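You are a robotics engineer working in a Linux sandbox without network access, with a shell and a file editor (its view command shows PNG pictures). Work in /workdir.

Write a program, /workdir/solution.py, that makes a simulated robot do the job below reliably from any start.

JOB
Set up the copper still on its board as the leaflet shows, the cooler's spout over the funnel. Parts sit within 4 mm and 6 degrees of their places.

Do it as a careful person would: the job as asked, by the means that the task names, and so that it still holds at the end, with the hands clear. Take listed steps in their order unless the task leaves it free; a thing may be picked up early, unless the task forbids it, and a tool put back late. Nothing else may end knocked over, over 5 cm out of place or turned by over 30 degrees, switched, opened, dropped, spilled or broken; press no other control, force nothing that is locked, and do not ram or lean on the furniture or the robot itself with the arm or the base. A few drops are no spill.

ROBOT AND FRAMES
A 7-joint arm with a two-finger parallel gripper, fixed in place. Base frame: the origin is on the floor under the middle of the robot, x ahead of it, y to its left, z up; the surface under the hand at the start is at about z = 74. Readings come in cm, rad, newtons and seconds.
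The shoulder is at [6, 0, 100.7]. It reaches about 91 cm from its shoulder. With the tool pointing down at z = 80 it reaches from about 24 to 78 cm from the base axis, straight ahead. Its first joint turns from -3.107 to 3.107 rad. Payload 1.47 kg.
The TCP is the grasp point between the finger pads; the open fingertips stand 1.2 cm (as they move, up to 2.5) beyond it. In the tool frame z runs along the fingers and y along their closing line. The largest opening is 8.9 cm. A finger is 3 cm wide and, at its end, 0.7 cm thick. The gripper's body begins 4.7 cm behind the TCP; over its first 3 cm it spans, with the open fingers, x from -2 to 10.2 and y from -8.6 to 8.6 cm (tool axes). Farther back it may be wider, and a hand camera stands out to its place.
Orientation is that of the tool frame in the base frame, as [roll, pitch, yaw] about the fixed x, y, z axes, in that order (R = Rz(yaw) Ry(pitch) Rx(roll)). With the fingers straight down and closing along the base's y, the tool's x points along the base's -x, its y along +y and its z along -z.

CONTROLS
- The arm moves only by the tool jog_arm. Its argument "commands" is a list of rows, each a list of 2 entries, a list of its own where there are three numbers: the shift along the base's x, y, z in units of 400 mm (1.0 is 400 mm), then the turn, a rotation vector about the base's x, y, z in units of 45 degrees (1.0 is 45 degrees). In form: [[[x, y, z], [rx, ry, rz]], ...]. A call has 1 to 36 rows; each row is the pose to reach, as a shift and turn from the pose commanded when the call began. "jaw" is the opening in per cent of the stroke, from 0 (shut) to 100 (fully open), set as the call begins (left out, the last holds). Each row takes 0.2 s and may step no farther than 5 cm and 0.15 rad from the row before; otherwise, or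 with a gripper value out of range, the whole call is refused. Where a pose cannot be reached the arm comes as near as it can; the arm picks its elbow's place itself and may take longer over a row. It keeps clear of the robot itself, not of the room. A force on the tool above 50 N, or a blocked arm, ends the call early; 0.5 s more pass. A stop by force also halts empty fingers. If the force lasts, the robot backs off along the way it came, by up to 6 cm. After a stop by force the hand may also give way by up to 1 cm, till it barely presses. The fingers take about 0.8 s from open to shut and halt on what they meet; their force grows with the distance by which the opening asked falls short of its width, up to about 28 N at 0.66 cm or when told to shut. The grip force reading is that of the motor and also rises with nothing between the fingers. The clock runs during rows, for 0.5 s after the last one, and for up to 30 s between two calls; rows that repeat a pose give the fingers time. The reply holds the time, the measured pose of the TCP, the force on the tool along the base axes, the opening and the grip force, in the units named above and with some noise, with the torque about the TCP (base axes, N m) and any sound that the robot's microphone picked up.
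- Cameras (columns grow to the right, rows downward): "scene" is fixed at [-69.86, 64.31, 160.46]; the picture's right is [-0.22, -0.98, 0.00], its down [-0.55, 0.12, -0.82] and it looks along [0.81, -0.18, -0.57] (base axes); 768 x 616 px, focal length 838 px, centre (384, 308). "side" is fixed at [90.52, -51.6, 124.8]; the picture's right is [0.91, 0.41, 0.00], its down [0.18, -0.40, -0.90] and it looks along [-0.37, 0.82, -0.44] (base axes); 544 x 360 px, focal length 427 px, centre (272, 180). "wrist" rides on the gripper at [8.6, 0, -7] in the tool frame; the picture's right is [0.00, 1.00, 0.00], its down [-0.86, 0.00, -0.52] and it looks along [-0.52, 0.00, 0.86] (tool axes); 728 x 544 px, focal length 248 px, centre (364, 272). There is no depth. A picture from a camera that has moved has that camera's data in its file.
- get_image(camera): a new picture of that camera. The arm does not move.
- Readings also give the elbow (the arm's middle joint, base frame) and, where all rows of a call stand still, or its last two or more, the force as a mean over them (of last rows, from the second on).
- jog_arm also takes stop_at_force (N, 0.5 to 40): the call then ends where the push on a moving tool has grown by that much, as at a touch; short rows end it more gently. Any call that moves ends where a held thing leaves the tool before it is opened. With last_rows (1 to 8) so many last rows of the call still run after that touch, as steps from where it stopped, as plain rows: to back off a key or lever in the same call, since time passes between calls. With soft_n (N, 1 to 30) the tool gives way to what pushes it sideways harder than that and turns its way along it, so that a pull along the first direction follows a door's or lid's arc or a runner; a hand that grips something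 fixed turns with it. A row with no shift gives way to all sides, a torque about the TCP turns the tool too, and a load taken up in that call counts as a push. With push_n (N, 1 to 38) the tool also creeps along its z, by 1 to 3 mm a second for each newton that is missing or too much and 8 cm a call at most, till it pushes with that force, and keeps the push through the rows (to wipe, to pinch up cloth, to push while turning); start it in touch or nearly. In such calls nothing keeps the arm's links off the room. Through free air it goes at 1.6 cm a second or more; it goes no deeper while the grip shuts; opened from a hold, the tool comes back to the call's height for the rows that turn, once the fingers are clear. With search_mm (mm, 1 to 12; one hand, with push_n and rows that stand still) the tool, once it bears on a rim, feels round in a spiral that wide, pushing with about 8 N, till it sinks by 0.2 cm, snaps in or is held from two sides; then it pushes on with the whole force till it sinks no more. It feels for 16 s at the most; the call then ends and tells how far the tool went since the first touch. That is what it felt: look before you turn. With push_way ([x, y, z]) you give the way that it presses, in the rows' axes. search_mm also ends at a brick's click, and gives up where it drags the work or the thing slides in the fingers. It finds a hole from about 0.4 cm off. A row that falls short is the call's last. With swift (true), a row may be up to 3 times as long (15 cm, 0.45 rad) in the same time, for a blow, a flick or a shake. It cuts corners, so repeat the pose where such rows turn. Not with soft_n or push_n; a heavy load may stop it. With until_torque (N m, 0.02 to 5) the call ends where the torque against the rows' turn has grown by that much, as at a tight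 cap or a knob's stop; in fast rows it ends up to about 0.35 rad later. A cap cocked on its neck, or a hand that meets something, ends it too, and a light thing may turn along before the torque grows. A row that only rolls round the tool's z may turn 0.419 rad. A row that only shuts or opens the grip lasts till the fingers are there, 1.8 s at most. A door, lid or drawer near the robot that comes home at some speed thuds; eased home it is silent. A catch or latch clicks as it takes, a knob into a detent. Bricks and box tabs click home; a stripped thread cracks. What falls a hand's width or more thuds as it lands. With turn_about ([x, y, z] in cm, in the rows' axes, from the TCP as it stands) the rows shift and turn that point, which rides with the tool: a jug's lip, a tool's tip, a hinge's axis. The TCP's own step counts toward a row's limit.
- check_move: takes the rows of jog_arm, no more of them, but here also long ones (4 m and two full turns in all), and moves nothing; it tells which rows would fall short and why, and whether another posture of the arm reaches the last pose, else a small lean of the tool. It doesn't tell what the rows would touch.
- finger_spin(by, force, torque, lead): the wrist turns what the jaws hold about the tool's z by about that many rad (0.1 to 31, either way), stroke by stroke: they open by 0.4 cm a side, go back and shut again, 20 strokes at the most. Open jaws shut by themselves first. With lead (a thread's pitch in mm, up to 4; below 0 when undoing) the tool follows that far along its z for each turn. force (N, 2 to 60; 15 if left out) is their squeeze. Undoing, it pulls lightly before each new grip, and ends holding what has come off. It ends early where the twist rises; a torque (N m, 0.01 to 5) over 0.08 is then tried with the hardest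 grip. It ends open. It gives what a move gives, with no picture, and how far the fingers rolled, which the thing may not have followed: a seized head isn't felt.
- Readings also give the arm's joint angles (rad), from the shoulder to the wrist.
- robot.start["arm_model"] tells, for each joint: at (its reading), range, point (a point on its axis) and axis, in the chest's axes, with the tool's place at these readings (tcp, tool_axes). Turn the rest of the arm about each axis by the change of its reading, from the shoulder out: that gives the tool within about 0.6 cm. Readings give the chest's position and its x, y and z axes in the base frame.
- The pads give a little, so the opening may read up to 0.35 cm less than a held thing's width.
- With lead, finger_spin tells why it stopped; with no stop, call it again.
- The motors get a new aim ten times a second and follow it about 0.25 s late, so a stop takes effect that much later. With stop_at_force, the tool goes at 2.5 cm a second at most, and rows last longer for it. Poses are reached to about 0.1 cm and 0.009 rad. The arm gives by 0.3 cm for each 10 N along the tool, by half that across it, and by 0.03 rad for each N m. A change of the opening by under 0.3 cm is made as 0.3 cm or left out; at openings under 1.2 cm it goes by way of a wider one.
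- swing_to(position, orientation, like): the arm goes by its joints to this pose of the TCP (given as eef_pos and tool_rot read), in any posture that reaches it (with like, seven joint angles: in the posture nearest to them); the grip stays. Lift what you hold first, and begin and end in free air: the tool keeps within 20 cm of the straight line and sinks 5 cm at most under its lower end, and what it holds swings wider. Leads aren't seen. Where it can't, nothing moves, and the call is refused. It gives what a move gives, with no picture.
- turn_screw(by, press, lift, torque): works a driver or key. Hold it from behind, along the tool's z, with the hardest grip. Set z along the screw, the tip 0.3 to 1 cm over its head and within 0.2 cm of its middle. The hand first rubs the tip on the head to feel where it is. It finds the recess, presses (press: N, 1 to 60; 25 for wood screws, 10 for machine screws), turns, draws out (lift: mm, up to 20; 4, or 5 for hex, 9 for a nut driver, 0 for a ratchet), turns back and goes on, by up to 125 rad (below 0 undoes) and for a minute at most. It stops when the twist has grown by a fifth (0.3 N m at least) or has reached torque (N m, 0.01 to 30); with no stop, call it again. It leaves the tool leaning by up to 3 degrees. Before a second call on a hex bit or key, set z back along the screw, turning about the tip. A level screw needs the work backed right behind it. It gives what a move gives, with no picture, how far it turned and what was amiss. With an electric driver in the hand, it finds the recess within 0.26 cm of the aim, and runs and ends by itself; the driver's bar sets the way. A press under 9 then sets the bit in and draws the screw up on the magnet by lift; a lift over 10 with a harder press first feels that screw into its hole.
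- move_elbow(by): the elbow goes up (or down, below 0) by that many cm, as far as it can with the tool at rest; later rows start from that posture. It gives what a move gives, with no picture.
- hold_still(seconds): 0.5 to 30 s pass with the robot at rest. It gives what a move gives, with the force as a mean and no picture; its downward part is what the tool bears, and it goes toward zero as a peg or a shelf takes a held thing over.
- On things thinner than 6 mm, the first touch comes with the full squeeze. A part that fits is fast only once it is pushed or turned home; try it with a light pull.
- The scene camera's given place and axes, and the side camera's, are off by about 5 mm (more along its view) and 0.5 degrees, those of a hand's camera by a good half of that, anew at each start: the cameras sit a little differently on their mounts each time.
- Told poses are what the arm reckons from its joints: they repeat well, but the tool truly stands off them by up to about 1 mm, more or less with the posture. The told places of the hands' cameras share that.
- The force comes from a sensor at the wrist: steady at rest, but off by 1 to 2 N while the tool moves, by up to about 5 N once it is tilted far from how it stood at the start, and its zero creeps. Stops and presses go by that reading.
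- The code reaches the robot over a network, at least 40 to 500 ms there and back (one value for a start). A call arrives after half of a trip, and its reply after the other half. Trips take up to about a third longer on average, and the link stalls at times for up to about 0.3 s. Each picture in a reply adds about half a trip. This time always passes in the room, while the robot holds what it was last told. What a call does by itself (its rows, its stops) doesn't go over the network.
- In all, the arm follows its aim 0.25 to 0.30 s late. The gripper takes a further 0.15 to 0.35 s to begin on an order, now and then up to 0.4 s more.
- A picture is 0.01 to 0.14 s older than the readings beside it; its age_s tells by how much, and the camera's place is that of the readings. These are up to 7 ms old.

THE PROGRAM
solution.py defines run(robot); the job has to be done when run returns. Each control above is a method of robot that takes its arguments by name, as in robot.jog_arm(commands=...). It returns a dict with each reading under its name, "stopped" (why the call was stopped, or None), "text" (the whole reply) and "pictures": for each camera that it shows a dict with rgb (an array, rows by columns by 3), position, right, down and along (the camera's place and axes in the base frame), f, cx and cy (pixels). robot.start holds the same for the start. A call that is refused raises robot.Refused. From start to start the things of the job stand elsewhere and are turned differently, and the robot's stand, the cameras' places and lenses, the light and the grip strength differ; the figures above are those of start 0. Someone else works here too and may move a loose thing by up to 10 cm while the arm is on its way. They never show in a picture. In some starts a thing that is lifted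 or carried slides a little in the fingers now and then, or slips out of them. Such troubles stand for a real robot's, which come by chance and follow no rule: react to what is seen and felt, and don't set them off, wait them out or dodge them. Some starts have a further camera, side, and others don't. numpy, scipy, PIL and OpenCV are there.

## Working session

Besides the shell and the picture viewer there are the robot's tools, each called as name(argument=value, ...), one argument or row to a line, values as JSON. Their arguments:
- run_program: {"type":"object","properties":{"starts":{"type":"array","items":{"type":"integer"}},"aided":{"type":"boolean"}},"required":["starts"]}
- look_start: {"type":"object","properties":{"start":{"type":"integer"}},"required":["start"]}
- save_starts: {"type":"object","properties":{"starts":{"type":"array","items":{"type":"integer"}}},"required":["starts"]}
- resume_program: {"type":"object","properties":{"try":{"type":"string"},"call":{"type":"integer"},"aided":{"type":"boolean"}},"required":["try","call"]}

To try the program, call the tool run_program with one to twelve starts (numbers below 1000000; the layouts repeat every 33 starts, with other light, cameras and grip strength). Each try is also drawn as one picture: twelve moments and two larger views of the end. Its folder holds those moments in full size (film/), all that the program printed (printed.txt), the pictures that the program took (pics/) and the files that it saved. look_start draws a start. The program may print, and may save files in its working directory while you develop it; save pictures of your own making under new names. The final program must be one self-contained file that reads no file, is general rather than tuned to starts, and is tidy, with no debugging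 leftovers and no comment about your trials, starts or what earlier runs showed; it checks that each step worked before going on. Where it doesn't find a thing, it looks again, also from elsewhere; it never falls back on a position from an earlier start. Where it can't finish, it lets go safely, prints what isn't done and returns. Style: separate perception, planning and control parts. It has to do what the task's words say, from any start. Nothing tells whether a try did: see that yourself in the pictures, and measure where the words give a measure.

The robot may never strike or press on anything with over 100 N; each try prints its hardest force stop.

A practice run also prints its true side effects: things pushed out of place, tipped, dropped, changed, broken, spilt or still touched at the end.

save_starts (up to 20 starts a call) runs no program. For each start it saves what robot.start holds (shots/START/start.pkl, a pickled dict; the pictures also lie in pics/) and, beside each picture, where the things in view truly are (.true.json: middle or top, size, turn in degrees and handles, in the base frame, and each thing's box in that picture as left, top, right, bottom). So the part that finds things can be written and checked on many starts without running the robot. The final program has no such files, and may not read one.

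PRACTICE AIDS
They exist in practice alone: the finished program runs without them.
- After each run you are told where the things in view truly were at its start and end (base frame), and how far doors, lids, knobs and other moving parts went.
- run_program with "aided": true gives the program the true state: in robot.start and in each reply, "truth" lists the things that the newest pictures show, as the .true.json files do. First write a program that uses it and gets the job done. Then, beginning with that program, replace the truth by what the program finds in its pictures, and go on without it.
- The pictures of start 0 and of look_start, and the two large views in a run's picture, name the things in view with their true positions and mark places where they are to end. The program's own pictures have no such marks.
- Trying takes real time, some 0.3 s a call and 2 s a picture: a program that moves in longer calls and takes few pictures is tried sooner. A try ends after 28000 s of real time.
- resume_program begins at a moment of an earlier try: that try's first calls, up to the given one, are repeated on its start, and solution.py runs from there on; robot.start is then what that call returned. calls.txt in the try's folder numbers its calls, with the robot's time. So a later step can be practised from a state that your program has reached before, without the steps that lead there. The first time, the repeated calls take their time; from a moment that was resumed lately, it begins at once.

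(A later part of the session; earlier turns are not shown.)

```bash
cd /workdir; cat src/d_see.py; cat dev/clean.py dev/raw.py
```

```text
# ======================================================================================
# Perception
# ======================================================================================

ORIENTATIONS = 8


class Mount:
    """How a camera truly sits, as a correction in its own axes to where it is said to be."""

    def __init__(self, nominal=None):
        self.nominal = nominal
        self.error = np.zeros(6)

    def matrix(self):
        return pose(self.error[:3], rot_of(self.error[3:]))


def camera_pose(raw):
    return pose(raw['position'], Rotation.from_matrix(np.c_[raw['right'], raw['down'], raw['along']]).as_matrix())


class Picture:
    """One camera picture. `tool` and `opening` are given for the camera on the hand."""

    def __init__(self, raw, mount, tool=None, opening=None):
        self.rgb = np.asarray(raw['rgb'], np.uint8)
        self.told = camera_pose(raw) if tool is None else tool @ mount.nominal
        self.focal = float(raw['f'])
        self.centre = np.array([raw['cx'], raw['cy']]) - 0.5
        self.mount, self.tool, self.opening = mount, tool, opening
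        self.smooth = cv2.GaussianBlur(self.rgb.astype(np.float32), (0, 0), 0.7)
        self.board = np.zeros(self.rgb.shape[:2], np.uint8)
        self.mask_hand()
        self._gradients(self.smooth)

    @property
    def frame(self):
        return self.told @ self.mount.matrix()

    @property
    def eye(self):
        return self.frame[:3, 3]

    def project(self, points):
        local = apply(inverse(self.frame), points)
        return self.centre + self.focal * local[..., :2] / np.maximum(local[..., 2:], 0.5)

    def flow(self, points):
        """Pixels moved per cm that each point moves, as (point, picture axis, room axis)."""
        frame = self.frame
        local = apply(inverse(frame), points)
        depth = np.maximum(local[:, 2], 0.5)[:, None, None]
        return self.focal / depth * (frame[:3, :2].T - local[:, :2, None] / depth * frame[:3, 2])

    def pixels(self, uv):
        """Flat indices of the pixels at uv; what lies outside gets a pixel of the unusable border."""
        rows, cols = self.usable.shape
        return (np.clip(uv[..., 1] + 0.5, 0, rows - 1).astype(np.int32) * cols
                + np.clip(uv[..., 0] + 0.5, 0, cols - 1).astype(np.int32))

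    def shows(self, points):
        return self.usable.ravel()[self.pixels(self.project(points))] > 0

    def mask_hand(self):
        """Marks the pixels that show the room, as the mount is now known."""
        self.usable, self._cache = np.zeros(self.rgb.shape[:2], np.uint8), {}
        self.usable[3:-3, 3:-3] = 1
        if self.tool is not None:
            hand = np.zeros_like(self.usable)
            body = prism(2.7, [(-5.3, -4.6), (5.3, -4.6), (5.3, -7.5), (-5.3, -7.5)])
            for corners in finger_solids(self.opening) + [body]:
                uv = np.round(self.project(apply(self.tool, corners))).astype(np.int32)
                cv2.fillConvexPoly(hand, cv2.convexHull(uv), 1)
            self.usable[cv2.dilate(hand, np.ones((9, 9), np.uint8)) > 0] = 0

    def leaving_out(self, things):
        """The picture without the pixels that show these things; of the board, only its rings and edges go."""
        rest = copy(self)
        rest.usable = self.usable.copy()
        for name, frame in things.items():
            points = apply(frame, SHAPES[name].skin(0.6)[0])
            if name == 'board':
                rest.board = cv2.fillConvexPoly(0 * self.usable, np.int32(outline_of(self.project(points))), 1)
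                points = apply(frame, SHAPES[name].outline(apply(inverse(frame), self.eye), 0.3)[0])
            points = points[self.shows(points)]
            radii = (2.0 if name == 'leaflet' else 0.5) * self.focal / apply(inverse(self.frame), points)[:, 2]
            for (u, v), radius in zip(self.project(points), radii):
                cv2.circle(rest.usable, (round(u), round(v)), round(float(np.clip(radius, 1, 30))), 0, -1)
        return rest

    def for_brass(self):
        """The picture with edges that follow the rim of a yellow patch more than the glints on it."""
        if 'brass' not in self._cache:
            other, logs = copy(self), np.log(self.smooth + 12)
            other._cache = {'colours': self._likenesses(), 'brass': other}
            other._gradients(100 * np.dstack([logs.mean(2), 1.8 * np.tanh(logs @ np.float32([1, 1, -2]))]))
            self._cache['brass'] = other
        return self._cache['brass']

    def _gradients(self, channels):
        gx, gy = (cv2.Sobel(channels, -1, *d, ksize=3) / 8 for d in ((1, 0), (0, 1)))
        self.tensor = np.dstack([(gx * gx).sum(2), (gx * gy).sum(2), (gy * gy).sum(2)])
        energy = np.sqrt(self.tensor[::3, ::3, 0] + self.tensor[::3, ::3, 2])
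        self.grain = max(float(np.percentile(energy[self.usable[::3, ::3] > 0], 30)), 0.7)

    def edge_strength(self, tensor, normal):
        """From 0 to 1: how clearly the gradients show an edge with this normal."""
        nx, ny = normal[..., 0], normal[..., 1]
        across = tensor[..., 0] * nx * nx + 2 * tensor[..., 1] * nx * ny + tensor[..., 2] * ny * ny
        along = tensor[..., 0] + tensor[..., 2] - across
        clear = np.sqrt(np.maximum(across, 0)) - 1.5 * np.sqrt(np.maximum(along, 0)) - 0.3 * self.grain
        clear = np.maximum(clear, 0)
        return clear / (clear + 2.5 * self.grain)

    def _likenesses(self):
        if 'colours' not in self._cache:
            logs = np.log(self.smooth.reshape(-1, 3) + 6)
            features = logs @ np.float32([[1, 0, 1 / 3], [-1, -1, 1 / 3], [0, 1, 1 / 3]])
            sample = features[::7][self.usable.ravel()[::7] > 0]
            grey = sample[np.abs(sample[:, :2]).max(1) < 0.22]
            features -= np.median(grey if len(grey) else sample, axis=0)
            near = {}
            for shade, (mean, width) in COLOURS.items():
                name = shade.split()[-1]
                fit = np.exp(-0.5 * (((features - np.float32(mean)) / np.float32(width)) ** 2).sum(1))
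                near[name] = np.maximum(near.get(name, 0), fit)
            rival = {name: 0.03 + 0.8 * near['bench'] * (name != 'bench') for name in near}
            self._cache['colours'] = {name: (254 * value / (value + rival[name]) - 127).astype(np.int8)
                                      for name, value in near.items()}
        return self._cache['colours']

    def likeness(self, colour):
        """For each pixel, from -127 to 127: how much it looks like this colour and unlike the bench.

        The colour 'ground' is that of the board where the board is known to be, and else that of the bench.
        """
        if colour == 'ground':
            return np.where(self.board.ravel(), self.likeness('wood'), self.likeness('bench'))
        return self._likenesses()[colour]

    def edge_maps(self, slack):
        """Edge strength for each orientation, widened by `slack` pixels."""
        if ('edges', slack) not in self._cache:
            maps = []
            for a in np.arange(ORIENTATIONS) * np.pi / ORIENTATIONS:
                strength = self.edge_strength(self.tensor, np.array([np.cos(a), np.sin(a)], np.float32))
                strength = (255 * strength * self.usable).astype(np.uint8)
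                if slack:
                    disc = cv2.getStructuringElement(cv2.MORPH_ELLIPSE, (2 * slack + 1,) * 2)
                    strength = cv2.blur(cv2.dilate(strength, disc), (3, 3))
                maps.append(strength.ravel())
            self._cache['edges', slack] = np.array(maps)
        return self._cache['edges', slack]


def in_sight(picture, points, blockers):
    keep = picture.shows(points)
    for other, frame in blockers:
        back = inverse(frame)
        keep[keep] = ~other.hides(apply(back, points[keep]), apply(back, picture.eye))
    return keep


def colour_scores(shape, frame, pictures, options, blockers=()):
    """For each of the poses near `frame`, from -1 to 1: how well the pictures show the thing's colours there."""
    values = [np.zeros((len(options), 5))]
    for picture in pictures:
        points, colours = shape.faces(apply(inverse(frame), picture.eye), shape.grain)
        keep = in_sight(picture, apply(frame, points), blockers)
        pixels = picture.pixels(picture.project(apply_each(options, points)))
        values += [picture.likeness(colour)[pixels[:, keep & (colours == colour)]] for colour in set(colours)]
    return np.hstack(values).mean(1) / 127


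def colour_match(shape, frame, pictures, blockers=()):
    return float(colour_scores(shape, frame, pictures, frame[None], blockers)[0])


def paleness(shape, frame, pictures, blockers):
    """From -1 to 1: how much less red a thing looks than the board under it; glass has little other colour."""
    values = [np.zeros(5)]
    for picture in pictures:
        points = apply(frame, shape.faces(apply(inverse(frame), picture.eye), shape.grain)[0])
        pixels = picture.pixels(picture.project(points[in_sight(picture, points, blockers)]))
        redness = np.log(picture.smooth.reshape(-1, 3) + 6) @ np.float32([1, 0, -1])
        wood = redness[picture.board.ravel() & picture.usable.ravel() > 0]
        if len(wood):
            values.append(np.clip((np.median(wood) - redness[pixels]) / 0.2 - 1, -1, 1))
    return float(np.concatenate(values).mean())


def bareness(shape, frame, pictures):
    """From -1 to 1: how much the pixels close round a thing look like bare bench."""
    values = [np.full(10, 64)]
    for picture in pictures:
        hull = along_outline(outline_of(picture.project(apply(frame, shape.skin(shape.grain)[0]))), 3.0)
        pixels = picture.pixels(hull + 5 * unit(hull - hull.mean(0)))
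        values.append(picture.likeness('bench')[pixels[picture.usable.ravel()[pixels] > 0]])
    return float(np.concatenate(values).mean() / 127)


def edge_points(picture, shape, frame, blockers, pixels_apart):
    """A thing's edge points that the picture shows and their tangents, in the thing's own frame."""
    distance = np.linalg.norm(apply(frame, shape.middle) - picture.eye)
    spacing = max(pixels_apart * distance / picture.focal, shape.size / 40)
    points, tangents = shape.outline(apply(inverse(frame), picture.eye), spacing)
    keep = in_sight(picture, apply(frame, points), blockers)
    return points[keep], tangents[keep]


def visible_edges(picture, shape, frame, blockers=(), pixels_apart=3.0):
    """A thing's edge points that the picture shows, with their normals in the picture."""
    points, tangents = edge_points(picture, shape, frame, blockers, pixels_apart)
    points = apply(frame, points)
    along = unit(np.einsum('nij,nj->ni', picture.flow(points), tangents @ frame[:3, :3].T))
    return points, along[:, ::-1] * [1, -1]


def match_edges(picture, points, normals, reach):
    """For each point, the offset in pixels to the likeliest edge along its normal, and its strength."""
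    if not len(points):
        return np.zeros(0), np.zeros(0)
    run = np.arange(-reach - 0.5, reach + 0.6, 0.5)
    uv = (picture.project(points)[:, None] + run[None, :, None] * normals[:, None]).astype(np.float32)
    tensor = cv2.remap(picture.tensor, uv[..., 0], uv[..., 1], cv2.INTER_CUBIC)
    nx, ny = normals[:, :1], normals[:, 1:]
    slope = np.sqrt(np.maximum(tensor[..., 0] * nx * nx + 2 * tensor[..., 1] * nx * ny + tensor[..., 2] * ny * ny, 0))
    strength = picture.edge_strength(tensor, normals[:, None])[:, 1:-1]
    peak = (slope[:, 1:-1] >= slope[:, 2:]) & (slope[:, 1:-1] > slope[:, :-2])
    best = np.argmax(strength * peak * np.exp(-(run[1:-1] / reach) ** 2), axis=1)
    rows = np.arange(len(points))
    before, at, after = (slope[rows, best + k] for k in range(3))
    fraction = np.clip((after - before) / np.maximum(2 * (2 * at - before - after), 1e-6), -0.5, 0.5)
    return run[best + 1] + 0.5 * fraction, (strength * peak)[rows, best]


@dataclass
class Sighting:
    """A fitted pose. `support` is the share of the visible edges that were found where they belong."""
    frame: np.ndarray = None
    support: float = 0.0
    count: int = 0
    colour: float = 0.0

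    @property
    def score(self):
        return self.support + 0.3 * self.colour


def edge_terms(picture, shape, frame, blockers, reach, pixels_apart=3.0):
    """Matched edge points, their pull (pixels per cm), their offsets and their weights."""
    points, normals = visible_edges(picture, shape, frame, blockers, pixels_apart)
    offsets, strength = match_edges(picture, points, normals, reach)
    pull = np.einsum('ni,nij->nj', normals, picture.flow(points))
    return points, pull, offsets, strength


def robust_step(jacobian, offsets, strength, reach, stiffness, moved, rounds):
    """The change that best explains the offsets, with little heed to stray ones."""
    step = np.zeros(len(stiffness))
    for _ in range(rounds):
        weighted = jacobian.T * (strength ** 2 / (1 + ((offsets - jacobian @ step) / (0.3 * reach)) ** 2))
        step = np.linalg.solve(weighted @ jacobian + np.diag(stiffness), weighted @ offsets - stiffness * moved)
    return step


def refine(shape, frame, pictures, freedom, blockers=(), axes=np.eye(3), pivot=None, reaches=(4, 3, 2, 1.5)):
    """Fits a pose to the edges in the pictures.

    `freedom` tells how far it may shift along the axes and turn about them; `pivot` is a point of the shape.
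    """
    freedom = np.maximum(np.asarray(freedom, float), 1e-5)
    pivot = apply(frame, shape.middle if pivot is None else pivot)
    moved = np.zeros(6)
    for reach in reaches:
        terms = [edge_terms(picture, shape, frame, blockers, reach) for picture in pictures]
        points, pull, offsets, strength = (np.concatenate(t) for t in zip(*terms))
        jacobian = np.c_[pull @ axes, np.cross(points - pivot, pull) @ axes]
        step = robust_step(jacobian, offsets, strength, reach, freedom ** -2.0, moved, 6)
        moved += step
        frame = shifted(turned(frame, rot_of(axes @ step[3:]), pivot), axes @ step[:3])
        pivot = pivot + axes @ step[:3]
    found = (strength > 0.3) & (np.abs(offsets - jacobian @ step) < 1.0)
    return Sighting(frame, float(found.sum() / max(len(found), 20)), len(found))


def verify(shape, frame, pictures, blockers):
    """The sighting of a thing at exactly this pose."""
    return refine(shape, frame, pictures, np.zeros(6), blockers, reaches=(1.5,))


def edge_scores(shape, frame, pictures, options, blockers=(), slack=0):
    """For each of the poses near `frame`, the mean edge strength under the thing's outline."""
    total, count = np.zeros(len(options)), 10
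    for picture in pictures:
        points, tangents = edge_points(picture, shape, frame, blockers, 3.0 + slack)
        uv = picture.project(apply_each(options, points))
        along = picture.project(apply_each(options, points + 0.1 * tangents)) - uv
        bins = np.round(np.arctan2(-along[..., 0], along[..., 1]) * ORIENTATIONS / np.pi).astype(int) % ORIENTATIONS
        total += picture.edge_maps(slack)[bins, picture.pixels(uv)].sum(1) / 255
        count += len(points)
    return total / count


def best_apart(places, scores, count, apart):
    """The indices of the best scores whose places lie apart from each other."""
    scores, chosen = np.array(scores, float), []
    while len(chosen) < count and np.isfinite(scores).any():
        chosen.append(int(np.argmax(scores)))
        scores[np.linalg.norm(places - places[chosen[-1]], axis=1) < apart] = -np.inf
    return chosen


def track(shape, frame, pictures, options, freedom, blockers=(), **more):
    """The best fit of a thing that may have moved from `frame` to any of the poses `options`."""
    scores = edge_scores(shape, frame, pictures, options, blockers, slack=2)
    fits = [refine(shape, frame, pictures, freedom, blockers, **more)]
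    marks = shape.marks(options)
    for index in best_apart(marks, scores, 2, 0.4):
        if all(np.linalg.norm(marks[index] - shape.marks(fit.frame)) > 0.2 for fit in fits):
            fits.append(refine(shape, options[index], pictures, freedom, blockers, **more))
    return max(fits, key=lambda fit: fit.support + 0.03 * (fit is fits[0]))


def swivel(shape, frame, pictures, reach, blockers=()):
    """The turn of a nearly round thing about its own axis at which its legs or spout fit the pictures best."""
    body, limbs = shape.body_and_limbs
    turns = poses(np.zeros((17, 3)), [rot_z(a) for a in np.linspace(-0.14, 0.14, 17)])
    best, blockers = (0, frame), [*blockers, (body, frame)]
    for angle in steps(reach, 0.28):
        base = frame @ pose(rotation=rot_z(angle))
        scores = sum(edge_scores(limbs, base, pictures, base @ turns, blockers, slack) for slack in (0, 2))
        scores += 0.5 * colour_match(limbs, base @ turns[np.argmax(scores)], pictures, [(body, frame)])
        best = max(best, (scores.max(), base @ turns[np.argmax(scores)]), key=lambda option: option[0])
    return best[1]


def best_views(pictures, shape, frame, count=4):
    """The pictures that show the most of a thing, made ready for the glints on brass and tubes that lie flat."""
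    points, _, colours = shape.skin(2 * shape.grain)
    points = apply(frame, points)

    def merit(picture):
        return picture.shows(points).mean() / np.linalg.norm(picture.eye - frame[:3, 3])

    best = sorted(pictures, key=merit, reverse=True)[:count]
    glinting = is_tipped(frame) and ((colours == 'brass').mean() > 0.7 or shape is SHAPES['pipe'])
    return [picture.for_brass() for picture in best] if glinting else best


def calibrate(things, pictures, mount, reaches=(7, 6, 5, 4, 3, 2, 1.5)):
    """Fits the camera's mount and the places of the standing things together; returns the places."""
    names = [name for name in things if lean_of(things[name]) < 0.05]
    views = {name: best_views(pictures, SHAPES[name], things[name], 8 if name == 'board' else 5) for name in names}
    things = dict(things)
    stiffness = np.r_[[0.5 ** -2] * 3, [0.008 ** -2] * 3, np.ones(3 * len(names))]
    for reach in reaches:
        rows, offsets, strength = [], [], []
        for index, name in enumerate(names):
            frame, blockers = things[name], blockers_of(things, name)
            for picture in views[name]:
                points, pull, offset, clear = edge_terms(picture, SHAPES[name], frame, blockers, reach, 4.0)
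                axes, row = picture.frame[:3, :3], np.zeros((len(points), len(stiffness)))
                row[:, :6] = np.c_[-pull @ axes, -np.cross(points - picture.eye, pull) @ axes]
                twist = np.cross(points - frame[:3, 3], pull)[:, 2] * has_yaw(name)
                row[:, 6 + 3 * index:9 + 3 * index] = np.c_[pull[:, :2], twist]
                rows.append(row)
                offsets.append(offset)
                strength.append(clear * (0.3 if name == 'leaflet' else 1))
        moved = np.r_[mount.error, np.zeros(3 * len(names))]
        step = robust_step(np.vstack(rows), np.hstack(offsets), np.hstack(strength), reach, stiffness, moved, 8)
        mount.error = mount.error + step[:6]
        for name, (x, y, yaw) in zip(names, step[6:].reshape(-1, 3)):
            things[name] = shifted(turned(things[name], rot_z(yaw), things[name][:3, 3]), [x, y, 0])
    return things


def without(things, *names):
    return {name: frame for name, frame in things.items() if name not in names}


def are_near(name, place, other, other_place):
    return np.linalg.norm((place - other_place)[:2]) < SHAPES[name].size + SHAPES[other].size + 12


def blockers_of(things, name, frame=None):
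    """The things that may hide a part of this one: the near ones, and those that stand high."""
    place = (things[name] if frame is None else frame)[:3, 3]
    return [(SHAPES[other], at) for other, at in without(things, name, 'leaflet').items()
            if at[2, 3] > BENCH + 5 or are_near(name, place, other, at[:3, 3])]
"pictures of a clean (hookless) run"
import sys,json,glob,os;sys.path.insert(0,'/workdir/dev')
from ov import *
np.set_printoptions(suppress=True,precision=2,linewidth=200)
m=loadsrc('a_head','b_shapes','c_hand','d_see','e_find','f_plan')
class Run:
    def __init__(s,run,survey=8):
        s.R=glob.glob('/workdir/runs/%s*'%run)[0];s.ids=sorted(int(os.path.basename(f)[:3]) for f in glob.glob(s.R+'/pics/*_wrist.json'))
        nom=pickle.load(open('/workdir/runs/026_start222/p001.pkl','rb'))['nominal'];s.w=w=m.Watch(np.eye(4),s.raw(0));w.mount.nominal=nom
        c=s.R+'/survey.pkl'
        if not os.path.exists(c):
            P=[s.pic(k,8.88) for k in s.ids[1:survey+1]];mid=m.from_polar([m.heading(P[1].eye-m.SHOULDER),55,74,0,0,0])[:3,3];w.find_all(P,mid)
            pickle.dump((w.things,w.mount.error,w.field,w.bench,w.certainty),open(c,'wb'))
        w.things,w.mount.error,w.field,w.bench,w.certainty=pickle.load(open(c,'rb'))
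    def raw(s,k):
        j=json.load(open(f'{s.R}/pics/{k:03d}_wrist.json'));j['rgb']=cv2.imread(f'{s.R}/pics/{k:03d}_wrist.png')[...,::-1].copy();return j
    def pic(s,k,opening):
        r=s.raw(k);return m.Picture(r,s.w.mount,m.camera_pose(r)@m.inverse(s.w.mount.nominal),opening)
if __name__=='__main__':
    r=Run(sys.argv[1]);print(r.w.mount.error,r.w.missing,{k:round(v,2) for k,v in r.w.certainty.items()})
"raw.py RUN x,y,z,half pic pic ... : crops round a point from a clean run's pics"
import sys,json,glob;sys.path.insert(0,'/workdir/dev')
from ov import *
R=glob.glob('/workdir/runs/%s*'%sys.argv[1])[0];*c,half=map(float,sys.argv[2].split(','));ims=[];N=320
for k in sys.argv[3:]:
    j=json.load(open(f'{R}/pics/{int(k):03d}_wrist.json'));im=cv2.imread(f'{R}/pics/{int(k):03d}_wrist.png')[...,::-1]
    d=np.array(c)-j['position'];z=d@j['along'];u=j['cx']+j['f']*(d@j['right'])/z;v=j['cy']+j['f']*(d@j['down'])/z;s=N/2/(half*j['f']/z)
    o=gamma(cv2.warpAffine(np.ascontiguousarray(im),np.array([[s,0,N/2-s*u],[0,s,N/2-s*v]]),(N,N),flags=cv2.INTER_CUBIC),.7).copy();cv2.putText(o,k,(4,N-6),0,.5,(255,255,0));ims.append(o)
sheet(ims,min(4,len(ims)))
```

```bash
cd /workdir; ls runs | tail -14; cat runs/031_start1022/printed.txt; ls runs/031_start1022
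```

```text
030_start361
030_start369
031_start1012
031_start1013
031_start1014
031_start1015
031_start1016
031_start1017
031_start1018
031_start1019
031_start1020
031_start1021
031_start1022
031_start1023
Setback: the arm did not get through (stopped in row 18: the held thing left the tool; the commanded pose is now the measured one).
Setback: the pipe did not stay where it was put.
Setback: the coil cannot be reached.
Setback: the fingers missed the coil.
Stopped: the coil cannot be found.
Not done: coil, pipe, thermometer.
calls.txt
film
film.png
pics
printed.txt
solution.py
```

```bash
cd /workdir; tail -n 130 runs/031_start1022/calls.txt | cut -c1-150 | head -100; ls runs/031_start1022/pics | tail -120 | grep wrist.png | tr '\n' ' '
```

```text
410 1316.3 s get_image
411 1319.7 s jog_arm
412 1319.7 s get_image
413 1326.9 s jog_arm
414 1327.0 s get_image
415 1362.0 s jog_arm
416 1362.1 s get_image
417 1364.8 s jog_arm
418 1364.9 s get_image
419 1366.0 s swing_to
420 1367.1 s swing_to
421 1369.6 s jog_arm
422 1369.7 s get_image
423 1395.5 s jog_arm
424 1395.6 s get_image
425 1399.2 s jog_arm
426 1399.3 s get_image
427 1404.5 s jog_arm
428 1405.9 s jog_arm
429 1407.3 s jog_arm
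430 1410.0 s jog_arm
431 1411.4 s jog_arm
432 1411.5 s get_image
433 1413.5 s jog_arm
434 1413.6 s get_image
435 1416.2 s jog_arm
436 1416.2 s get_image
437 1447.5 s swing_to
438 1448.5 s swing_to
439 1451.4 s jog_arm
440 1451.5 s get_image
441 1455.0 s jog_arm
442 1455.1 s get_image
443 1457.9 s jog_arm
444 1458.0 s get_image
445 1460.3 s jog_arm
446 1460.4 s get_image
447 1462.8 s jog_arm
448 1462.9 s get_image
449 1466.2 s jog_arm
450 1466.3 s get_image
451 1470.3 s jog_arm
452 1470.4 s get_image
453 1477.5 s jog_arm
454 1477.6 s get_image
455 1513.5 s jog_arm
456 1513.6 s get_image
457 1519.0 s jog_arm
458 1519.1 s get_image
459 1525.2 s jog_arm
460 1525.3 s get_image
461 1526.6 s swing_to
462 1527.7 s swing_to
463 1528.7 s swing_to
464 1534.2 s jog_arm
465 1534.3 s get_image
466 1535.6 s swing_to
467 1536.7 s swing_to
468 1537.8 s swing_to
469 1546.0 s jog_arm
470 1546.1 s get_image
471 1549.9 s jog_arm
472 1550.0 s get_image
473 1552.5 s jog_arm
474 1552.6 s get_image
475 1555.8 s jog_arm
476 1555.8 s get_image
477 1557.1 s swing_to
478 1558.2 s swing_to
479 1561.0 s jog_arm
480 1561.1 s get_image
481 1562.3 s swing_to
482 1563.3 s swing_to
483 1566.4 s jog_arm
484 1566.5 s get_image
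485 1597.5 s swing_to
486 1598.5 s swing_to
487 1602.6 s jog_arm
488 1602.7 s get_image
489 1603.9 s swing_to
490 1605.0 s swing_to
491 1608.5 s jog_arm
492 1608.5 s get_image
493 1614.5 s jog_arm
494 1614.6 s get_image
495 1647.2 s jog_arm
496 1647.3 s get_image
497 1650.1 s jog_arm
498 1650.2 s get_image
499 1653.7 s jog_arm
500 1653.8 s get_image
501 1657.0 s jog_arm
502 1657.1 s get_image
503 1659.5 s jog_arm
504 1659.5 s get_image
505 1662.1 s jog_arm
506 1662.2 s get_image
507 1665.3 s jog_arm
508 1665.4 s get_image
509 1672.6 s jog_arm
430_wrist.png 434_wrist.png 438_wrist.png 440_wrist.png 444_wrist.png 446_wrist.png 450_wrist.png 452_wrist.png 454_wrist.png 456_wrist.png 459_wrist.png 461_wrist.png 463_wrist.png 465_wrist.png 467_wrist.png 471_wrist.png 474_wrist.png 476_wrist.png 482_wrist.png 484_wrist.png 486_wrist.png 490_wrist.png 492_wrist.png 494_wrist.png 496_wrist.png 498_wrist.png 500_wrist.png 503_wrist.png 505_wrist.png 507_wrist.png 509_wrist.png 511_wrist.png 516_wrist.png 521_wrist.png 524_wrist.png 526_wrist.png 528_wrist.png 532_wrist.png 536_wrist.png 540_wrist.png 544_wrist.png 546_wrist.png 549_wrist.png 551_wrist.png 553_wrist.png 555_wrist.png 557_wrist.png 559_wrist.png 561_wrist.png 563_wrist.png 565_wrist.png 567_wrist.png 569_wrist.png 573_wrist.png 579_wrist.png 581_wrist.png 583_wrist.png 585_wrist.png 589_wrist.png 592_wrist.png 
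```

```bash
cd /workdir; cat src/a_head.py
```

```text
"""Sets up the copper still on its board, in the order of the leaflet.

Lengths are in cm and angles in rad. A pose is a 4 x 4 matrix; a part's own frame has its
origin in the middle of its foot and z along its axis. The file has six sections: geometry,
the parts, the robot, perception, planning and control.
"""
from contextlib import suppress
from copy import copy
from dataclasses import dataclass, field, replace
from functools import cached_property
from itertools import islice

import cv2
import numpy as np
from scipy.ndimage import maximum_filter
from scipy.spatial.transform import Rotation

# ======================================================================================
# Geometry
# ======================================================================================

UP = np.array([0.0, 0.0, 1.0])
BENCH = 74.0


def rot_x(a):
    c, s = np.cos(a), np.sin(a)
    return np.array([[1, 0, 0], [0, c, -s], [0, s, c]])


def rot_y(a):
    c, s = np.cos(a), np.sin(a)
    return np.array([[c, 0, s], [0, 1, 0], [-s, 0, c]])


def rot_z(a):
    c, s = np.cos(a), np.sin(a)
    return np.array([[c, -s, 0], [s, c, 0], [0, 0, 1]])


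def rot_of(vector):
    return cv2.Rodrigues(np.asarray(vector, float))[0]


def vector_of(rotation):
    return Rotation.from_matrix(rotation).as_rotvec()


def pose(place=(0, 0, 0), rotation=None):
    result = np.eye(4)
    result[:3, 3] = place
    if rotation is not None:
        result[:3, :3] = rotation
    return result


def poses(places, rotations):
    result = np.tile(np.eye(4), (len(places), 1, 1))
    result[:, :3, 3], result[:, :3, :3] = places, rotations
    return result


def inverse(frame):
    back = frame[:3, :3].T
    return pose(-back @ frame[:3, 3], back)


def apply(frame, points):
    return np.asarray(points, float) @ frame[:3, :3].T + frame[:3, 3]


def apply_each(frames, points):
    """The same points in each of many frames."""
    return points @ frames[..., :3, :3].swapaxes(-1, -2) + frames[..., None, :3, 3]


def shifted(frames, by):
    result = np.array(frames) + np.zeros(np.shape(by)[:-1] + (1, 1))
    result[..., :3, 3] += by
    return result


def turned(frame, rotation, pivot):
    """The frame after a turn about a point, both given in the outer frame."""
    return pose(pivot + rotation @ (frame[:3, 3] - pivot), rotation @ frame[:3, :3])


def unit(vectors):
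    return vectors / np.maximum(np.linalg.norm(vectors, axis=-1, keepdims=True), 1e-9)


def wrap(angle, period=2 * np.pi):
    return (angle + period / 2) % period - period / 2


def heading(vector):
    return float(np.arctan2(vector[1], vector[0]))


def yaw_of(frame):
    return heading(frame[:3, 0])


def lean_of(frame):
    return float(np.arccos(np.clip(frame[2, 2], -1, 1)))


def is_tipped(frame):
    return lean_of(frame) > 0.5


def rotation_between(a, b):
    axis = np.cross(a, b)
    return rot_of(unit(axis) * np.arctan2(np.linalg.norm(axis), a @ b))


def spread(count):
    """Evenly spaced fractions strictly between 0 and 1."""
    count = max(1, int(round(count)))
    return (np.arange(count) + 0.5) / count


def grid(*axes):
    return np.stack(np.meshgrid(*axes, indexing='ij'), -1).reshape(-1, len(axes))


def steps(reach, step):
    count = int(round(reach / step))
    return np.arange(-count, count + 1) * step


def circle(radius, height, count):
    a = 2 * np.pi * spread(count)
    return np.c_[radius * np.cos(a), radius * np.sin(a), np.full(len(a), height)]


def outline_of(places):
    return cv2.convexHull(np.float32(places[:, :2]))[:, 0]


def depth_in(outline, places):
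    """For each place, how far it lies inside a convex outline."""
    sides = unit(np.roll(outline, -1, 0) - outline)
    offsets = places[:, None, :2] - outline
    return (sides[:, 0] * offsets[..., 1] - sides[:, 1] * offsets[..., 0]).min(1)


def along_outline(outline, spacing):
    corners = np.array(outline, float)
    return np.vstack([np.linspace(a, b, int(np.ceil(np.linalg.norm(b - a) / spacing)), endpoint=False)
                      for a, b in zip(corners, np.roll(corners, -1, 0))])


class Lathe:
    """A turned solid. Its profile runs up the outside and back down the inside.

    A profile point is (radius, height, colour of the face that follows[, 'edge']).
    """

    CELL = 0.02

    def __init__(self, profile, at=(0, 0, 0), outlined=True):
        self.rz = np.array([p[:2] for p in profile], float)
        self.colours = [p[2] for p in profile]
        self.creases = [p[:2] for p in profile if len(p) > 3]
        self.at = np.array(at, float)
        self.outlined = outlined
        self.steps = np.roll(self.rz, -1, 0) - self.rz
        self.normals = unit(self.steps[:, ::-1] * [1, -1])
        raster = np.zeros((self.rz.max(0)[::-1] / self.CELL).astype(int) + 4, np.uint8)
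        cv2.fillPoly(raster, [np.round((self.rz / self.CELL + [0, 1]) * 16).astype(np.int32)], 1, shift=4)
        outside, inside = (cv2.distanceTransform(r, cv2.DIST_L2, cv2.DIST_MASK_PRECISE) for r in (1 - raster, raster))
        self.raster = (outside - np.maximum(inside - 1, 0)) * self.CELL

    def distance(self, points):
        p = points - self.at
        col = (np.hypot(p[..., 0], p[..., 1]) / self.CELL + 0.5).astype(int)
        row = (p[..., 2] / self.CELL + 1.5).astype(int)
        rows, cols = self.raster.shape
        near_row, near_col = np.clip(row, 0, rows - 1), np.minimum(col, cols - 1)
        within = self.raster[near_row, near_col]
        return np.where(within < 0, within, np.hypot(within, self.CELL * np.hypot(row - near_row, col - near_col)))

    def edges(self, eye, spacing):
        points, tangents = [np.zeros((0, 3))], [np.zeros((0, 3))]
        for radius, height in self.creases:
            ring = circle(radius, height, max(8, 2 * np.pi * radius / spacing))
            points.append(ring)
            tangents.append(np.c_[-ring[:, 1], ring[:, 0], 0 * ring[:, 0]] / radius)
        if self.outlined:
            p, t = self._contour(eye - self.at, spacing)
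            points.append(p)
            tangents.append(t)
        return np.vstack(points) + self.at, np.vstack(tangents)

    def _contour(self, eye, spacing):
        """Where the line of sight grazes the rounded outside."""
        top = int(np.argmax(self.rz[:, 1]))
        faces = [i for i in range(top) if self.steps[i, 1] > 0.05]
        normals = self.normals[faces]
        ends = []
        for k, i in enumerate(faces):
            pair = []
            for j in (k - 1, k + 1):
                smooth = 0 <= j < len(faces) and abs(faces[j] - i) == 1 and normals[j] @ normals[k] > 0.85
                pair.append(unit(normals[j] + normals[k]) if smooth else normals[k])
            ends.append(pair)
        share = np.linspace(0, 1, 25)[None, :, None]
        ends = np.array(ends)
        normal = ends[:, :1] * (1 - share) + ends[:, 1:] * share
        r, z = np.moveaxis(self.rz[faces][:, None] + self.steps[faces][:, None] * share, -1, 0)
        cosine = (normal[..., 0] * r - normal[..., 1] * (eye[2] - z)) / (
            normal[..., 0] * max(np.hypot(eye[0], eye[1]), 1e-3))
        grazed = np.abs(cosine) < 1
        points, tangents = [], []
        for side in (-1, 1):
            a = heading(eye) + side * np.arccos(np.clip(cosine, -1, 1))
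            curve = np.stack([r * np.cos(a), r * np.sin(a), z], -1)
            length = np.linalg.norm(np.diff(curve, axis=1), axis=-1) * (grazed[:, 1:] & grazed[:, :-1])
            count = np.floor(np.cumsum(length) / spacing + 0.5)
            chosen = (np.diff(count, prepend=0) > 0).reshape(length.shape)
            outward = np.stack([normal[..., 0] * np.cos(a), normal[..., 0] * np.sin(a), normal[..., 1]], -1)
            points.append(curve[:, 1:][chosen])
            tangents.append(unit(np.cross(outward[:, 1:][chosen], points[-1] - eye)))
        return np.vstack(points), np.vstack(tangents)

    def skin(self, spacing):
        for start, step, normal, colour in zip(self.rz, self.steps, self.normals, self.colours):
            if colour:
                for share in spread(np.linalg.norm(step) / spacing):
                    radius, height = start + share * step
                    ring = circle(radius, height, max(3, 2 * np.pi * radius / spacing))
                    yield ring + self.at, ring * [1, 1, 0] / radius * normal[0] + UP * normal[1], colour


class Tube:
    """A round tube along a line of points."""

    def __init__(self, line, radius, colour):
        self.line, self.radius, self.colour = np.array(line, float), radius, colour

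    def distance(self, points):
        nearest = np.full(points.shape[:-1], np.inf)
        for start, step in zip(self.line, np.diff(self.line, axis=0)):
            share = np.clip((points - start) @ step / (step @ step), 0, 1)
            nearest = np.minimum(nearest, np.linalg.norm(points - start - share[..., None] * step, axis=-1))
        return nearest - self.radius

    def _axis(self, spacing):
        steps = np.diff(self.line, axis=0)
        run = np.r_[0, np.cumsum(np.linalg.norm(steps, axis=1))]
        at = spread(run[-1] / spacing) * run[-1]
        index = np.searchsorted(run, at) - 1
        along = unit(steps)[index]
        return self.line[index] + along * (at - run[index])[:, None], along

    def edges(self, eye, spacing):
        axis, along = self._axis(spacing)
        side = self.radius * unit(np.cross(along, axis - eye))
        return np.vstack([axis + side, axis - side]), np.vstack([along, along])

    def skin(self, spacing):
        axis, along = self._axis(spacing)
        first = unit(np.cross(along, [0.01, 1, 0.01]))
        for normal in (first, -first, np.cross(along, first), -np.cross(along, first)):
            yield axis + self.radius * normal, normal, self.colour


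class Block:
    """A box, given by two opposite corners and a turn about the origin.

    `edged` names the edges that show in a picture: 'all', 'top' or 'upright'.
    """

    def __init__(self, low, high, colour, edged='all', rotation=np.eye(3)):
        self.low, self.size = np.array(low, float), np.subtract(high, low)
        self.colour, self.edged, self.rotation = colour, edged, rotation

    def distance(self, points):
        beyond = np.abs(points @ self.rotation - self.low - self.size / 2) - self.size / 2
        return np.linalg.norm(np.maximum(beyond, 0), axis=-1) + np.minimum(beyond.max(-1), 0)

    def _point(self, shares):
        return (self.low + self.size * shares) @ self.rotation.T

    def edges(self, eye, spacing):
        points, tangents = [], []
        for axis in {'all': (0, 1, 2), 'top': (0, 1), 'upright': (2,)}[self.edged]:
            share = spread(self.size[axis] / spacing)
            for corner in ((0, 1), (1, 1)) if self.edged == 'top' else ((0, 0), (0, 1), (1, 0), (1, 1)):
                points.append(self._point(np.insert(np.tile(np.array(corner, float), (len(share), 1)), axis, share, 1)))
                tangents.append(np.tile(self.rotation[:, axis], (len(share), 1)))
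        return np.vstack(points), np.vstack(tangents)

    def skin(self, spacing):
        for axis in range(3):
            flat = grid(*[spread(self.size[k] / spacing) for k in range(3) if k != axis])
            for side in (0, 1):
                normal = self.rotation[:, axis] * (2 * side - 1)
                yield self._point(np.insert(flat, axis, side, 1)), np.tile(normal, (len(flat), 1)), self.colour


class Shape:
    """The solids of one thing, and what an eye sees of them."""

    def __init__(self, *solids):
        self.solids = solids
        self._skins = {}
        points = self.skin(0.5)[0]
        self.middle = (points.min(0) + points.max(0)) / 2
        self.size = float(np.linalg.norm(points - self.middle, axis=1).max()) + 0.2
        self.grain = max(float(np.sqrt(len(points) / 1600)), 0.24)

    def skin(self, spacing):
        """Points spread over the surface, with their normals and colour names."""
        if spacing not in self._skins:
            patches = [patch for solid in self.solids for patch in solid.skin(spacing)]
            self._skins[spacing] = (np.vstack([p[0] for p in patches]), np.vstack([p[1] for p in patches]),
                                    np.concatenate([[p[2]] * len(p[0]) for p in patches]))
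        return self._skins[spacing]

    def distance(self, points):
        return np.min([solid.distance(points) for solid in self.solids], axis=0)

    @cached_property
    def body_and_limbs(self):
        """The round solids and the others, as two shapes."""
        return [Shape(*[solid for solid in self.solids if isinstance(solid, Lathe) == kind]) for kind in (True, False)]

    def marks(self, frames):
        """Numbers that differ between two poses by about as far as the shape's points do."""
        return np.concatenate([apply_each(frames, self.middle[None])[..., 0, :],
                               0.6 * self.size * frames[..., :3, 0], 0.4 * self.size * frames[..., :3, 2]], axis=-1)

    def hides(self, points, eye, step=0.12):
        """For each point, whether the shape lies between it and the eye."""
        sight = unit(eye - points)
        closest = ((self.middle - points) * sight).sum(1)
        miss = np.linalg.norm(points + closest[:, None] * sight - self.middle, axis=1)
        near = np.flatnonzero((miss < self.size) & (closest > -self.size))
        hidden = np.zeros(len(points), bool)
        if len(near):
            first = np.maximum(closest[near] - self.size, 0.1)
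            run = first[:, None] + np.arange(0, 2 * self.size, max(step, self.size / 60))
            probes = points[near, None] + run[..., None] * sight[near, None]
            hidden[near] = (self.distance(probes) < -0.015).any(1)
        return hidden

    def outline(self, eye, spacing):
        """The visible edge points and their tangents."""
        found = [solid.edges(eye, spacing) for solid in self.solids]
        points, tangents = np.vstack([f[0] for f in found]), np.vstack([f[1] for f in found])
        seen = ~self.hides(points, eye)
        return points[seen], tangents[seen]

    def faces(self, eye, spacing):
        """The visible skin points and their colour names."""
        points, normals, colours = self.skin(spacing)
        facing = (normals * unit(eye - points)).sum(1)
        chosen = np.flatnonzero(facing > 0.1 + 0.9 * (np.arange(len(points)) * 0.618 % 1) ** 2)
        chosen = chosen[~self.hides(points[chosen], eye, 0.2)]
        return points[chosen], colours[chosen]
```

```bash
cd /workdir; grep -n "" runs/031_start1022/calls.txt | sed -n 225,330p | cut -d: -f2- | tr '\n' ';' ; echo; ls runs/031_start1022/pics | grep wrist.png | cut -c1-3 | tr '\n' ' '
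```

```text
225 648.3 s jog_arm;226 648.4 s get_image;227 649.7 s swing_to;228 650.7 s swing_to;229 653.8 s jog_arm;230 653.9 s get_image;231 655.2 s swing_to;232 656.3 s swing_to;233 663.3 s jog_arm;234 663.4 s get_image;235 697.7 s jog_arm;236 697.8 s get_image;237 699.8 s jog_arm;238 699.9 s get_image;239 701.1 s swing_to;240 702.1 s swing_to;241 705.8 s jog_arm;242 705.9 s get_image;243 740.5 s jog_arm;244 740.6 s get_image;245 746.1 s jog_arm;246 746.1 s get_image;247 752.0 s jog_arm;248 752.1 s get_image;249 753.3 s swing_to;250 754.5 s swing_to;251 759.9 s jog_arm;252 760.0 s get_image;253 761.3 s swing_to;254 762.4 s swing_to;255 763.6 s swing_to;256 771.0 s jog_arm;257 771.1 s get_image;258 774.9 s jog_arm;259 774.9 s get_image;260 777.5 s jog_arm;261 777.6 s get_image;262 780.8 s jog_arm;263 780.9 s get_image;264 782.1 s swing_to;265 783.2 s swing_to;266 786.1 s jog_arm;267 786.2 s get_image;268 787.3 s swing_to;269 790.4 s jog_arm;270 790.5 s get_image;271 821.6 s swing_to;272 822.7 s swing_to;273 827.6 s jog_arm;274 827.7 s get_image;275 833.5 s jog_arm;276 835.8 s jog_arm;277 838.2 s jog_arm;278 839.7 s jog_arm;279 839.7 s get_image;280 845.3 s jog_arm;281 846.5 s jog_arm;282 848.5 s jog_arm;283 848.6 s get_image;284 850.5 s swing_to;285 851.5 s swing_to;286 853.3 s jog_arm;287 853.4 s get_image;288 858.4 s jog_arm;289 858.4 s get_image;290 864.0 s jog_arm;291 865.4 s jog_arm;292 867.0 s jog_arm;293 868.9 s jog_arm;294 869.0 s get_image;295 874.1 s jog_arm;296 875.5 s jog_arm;297 877.5 s jog_arm;298 877.6 s get_image;299 880.3 s jog_arm;300 880.4 s get_image;301 884.4 s jog_arm;302 884.5 s get_image;303 888.1 s jog_arm;304 888.2 s get_image;305 894.1 s jog_arm;306 894.2 s get_image;307 926.9 s jog_arm;308 927.0 s get_image;309 928.1 s swing_to;310 929.2 s swing_to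;311 931.9 s jog_arm;312 932.0 s get_image;313 934.9 s jog_arm;314 935.0 s get_image;315 937.5 s jog_arm;316 937.6 s get_image;317 940.1 s jog_arm;318 940.2 s get_image;319 942.8 s jog_arm;320 942.9 s get_image;321 946.0 s jog_arm;322 946.1 s get_image;323 953.3 s jog_arm;324 953.4 s get_image;325 988.2 s jog_arm;326 988.4 s get_image;327 989.5 s swing_to;328 991.5 s jog_arm;329 991.6 s get_image;330 992.8 s swing_to;
000 005 007 010 012 015 017 020 024 027 035 040 043 050 055 061 067 072 075 081 086 089 096 098 102 105 111 115 117 123 125 130 132 138 142 145 150 155 157 163 167 169 175 179 181 187 191 194 200 205 207 209 217 219 221 226 228 233 238 244 246 248 251 253 255 259 261 263 267 271 274 276 280 283 285 287 291 296 298 300 303 307 310 315 320 324 328 330 336 340 342 344 346 348 351 355 357 359 361 363 365 367 370 373 376 381 383 385 387 389 392 394 396 398 401 403 405 407 409 415 420 422 424 426 430 434 438 440 444 446 450 452 454 456 459 461 463 465 467 471 474 476 482 484 486 490 492 494 496 498 500 503 505 507 509 511 516 521 524 526 528 532 536 540 544 546 549 551 553 555 557 559 561 563 565 567 569 573 579 581 583 585 589 592 
```

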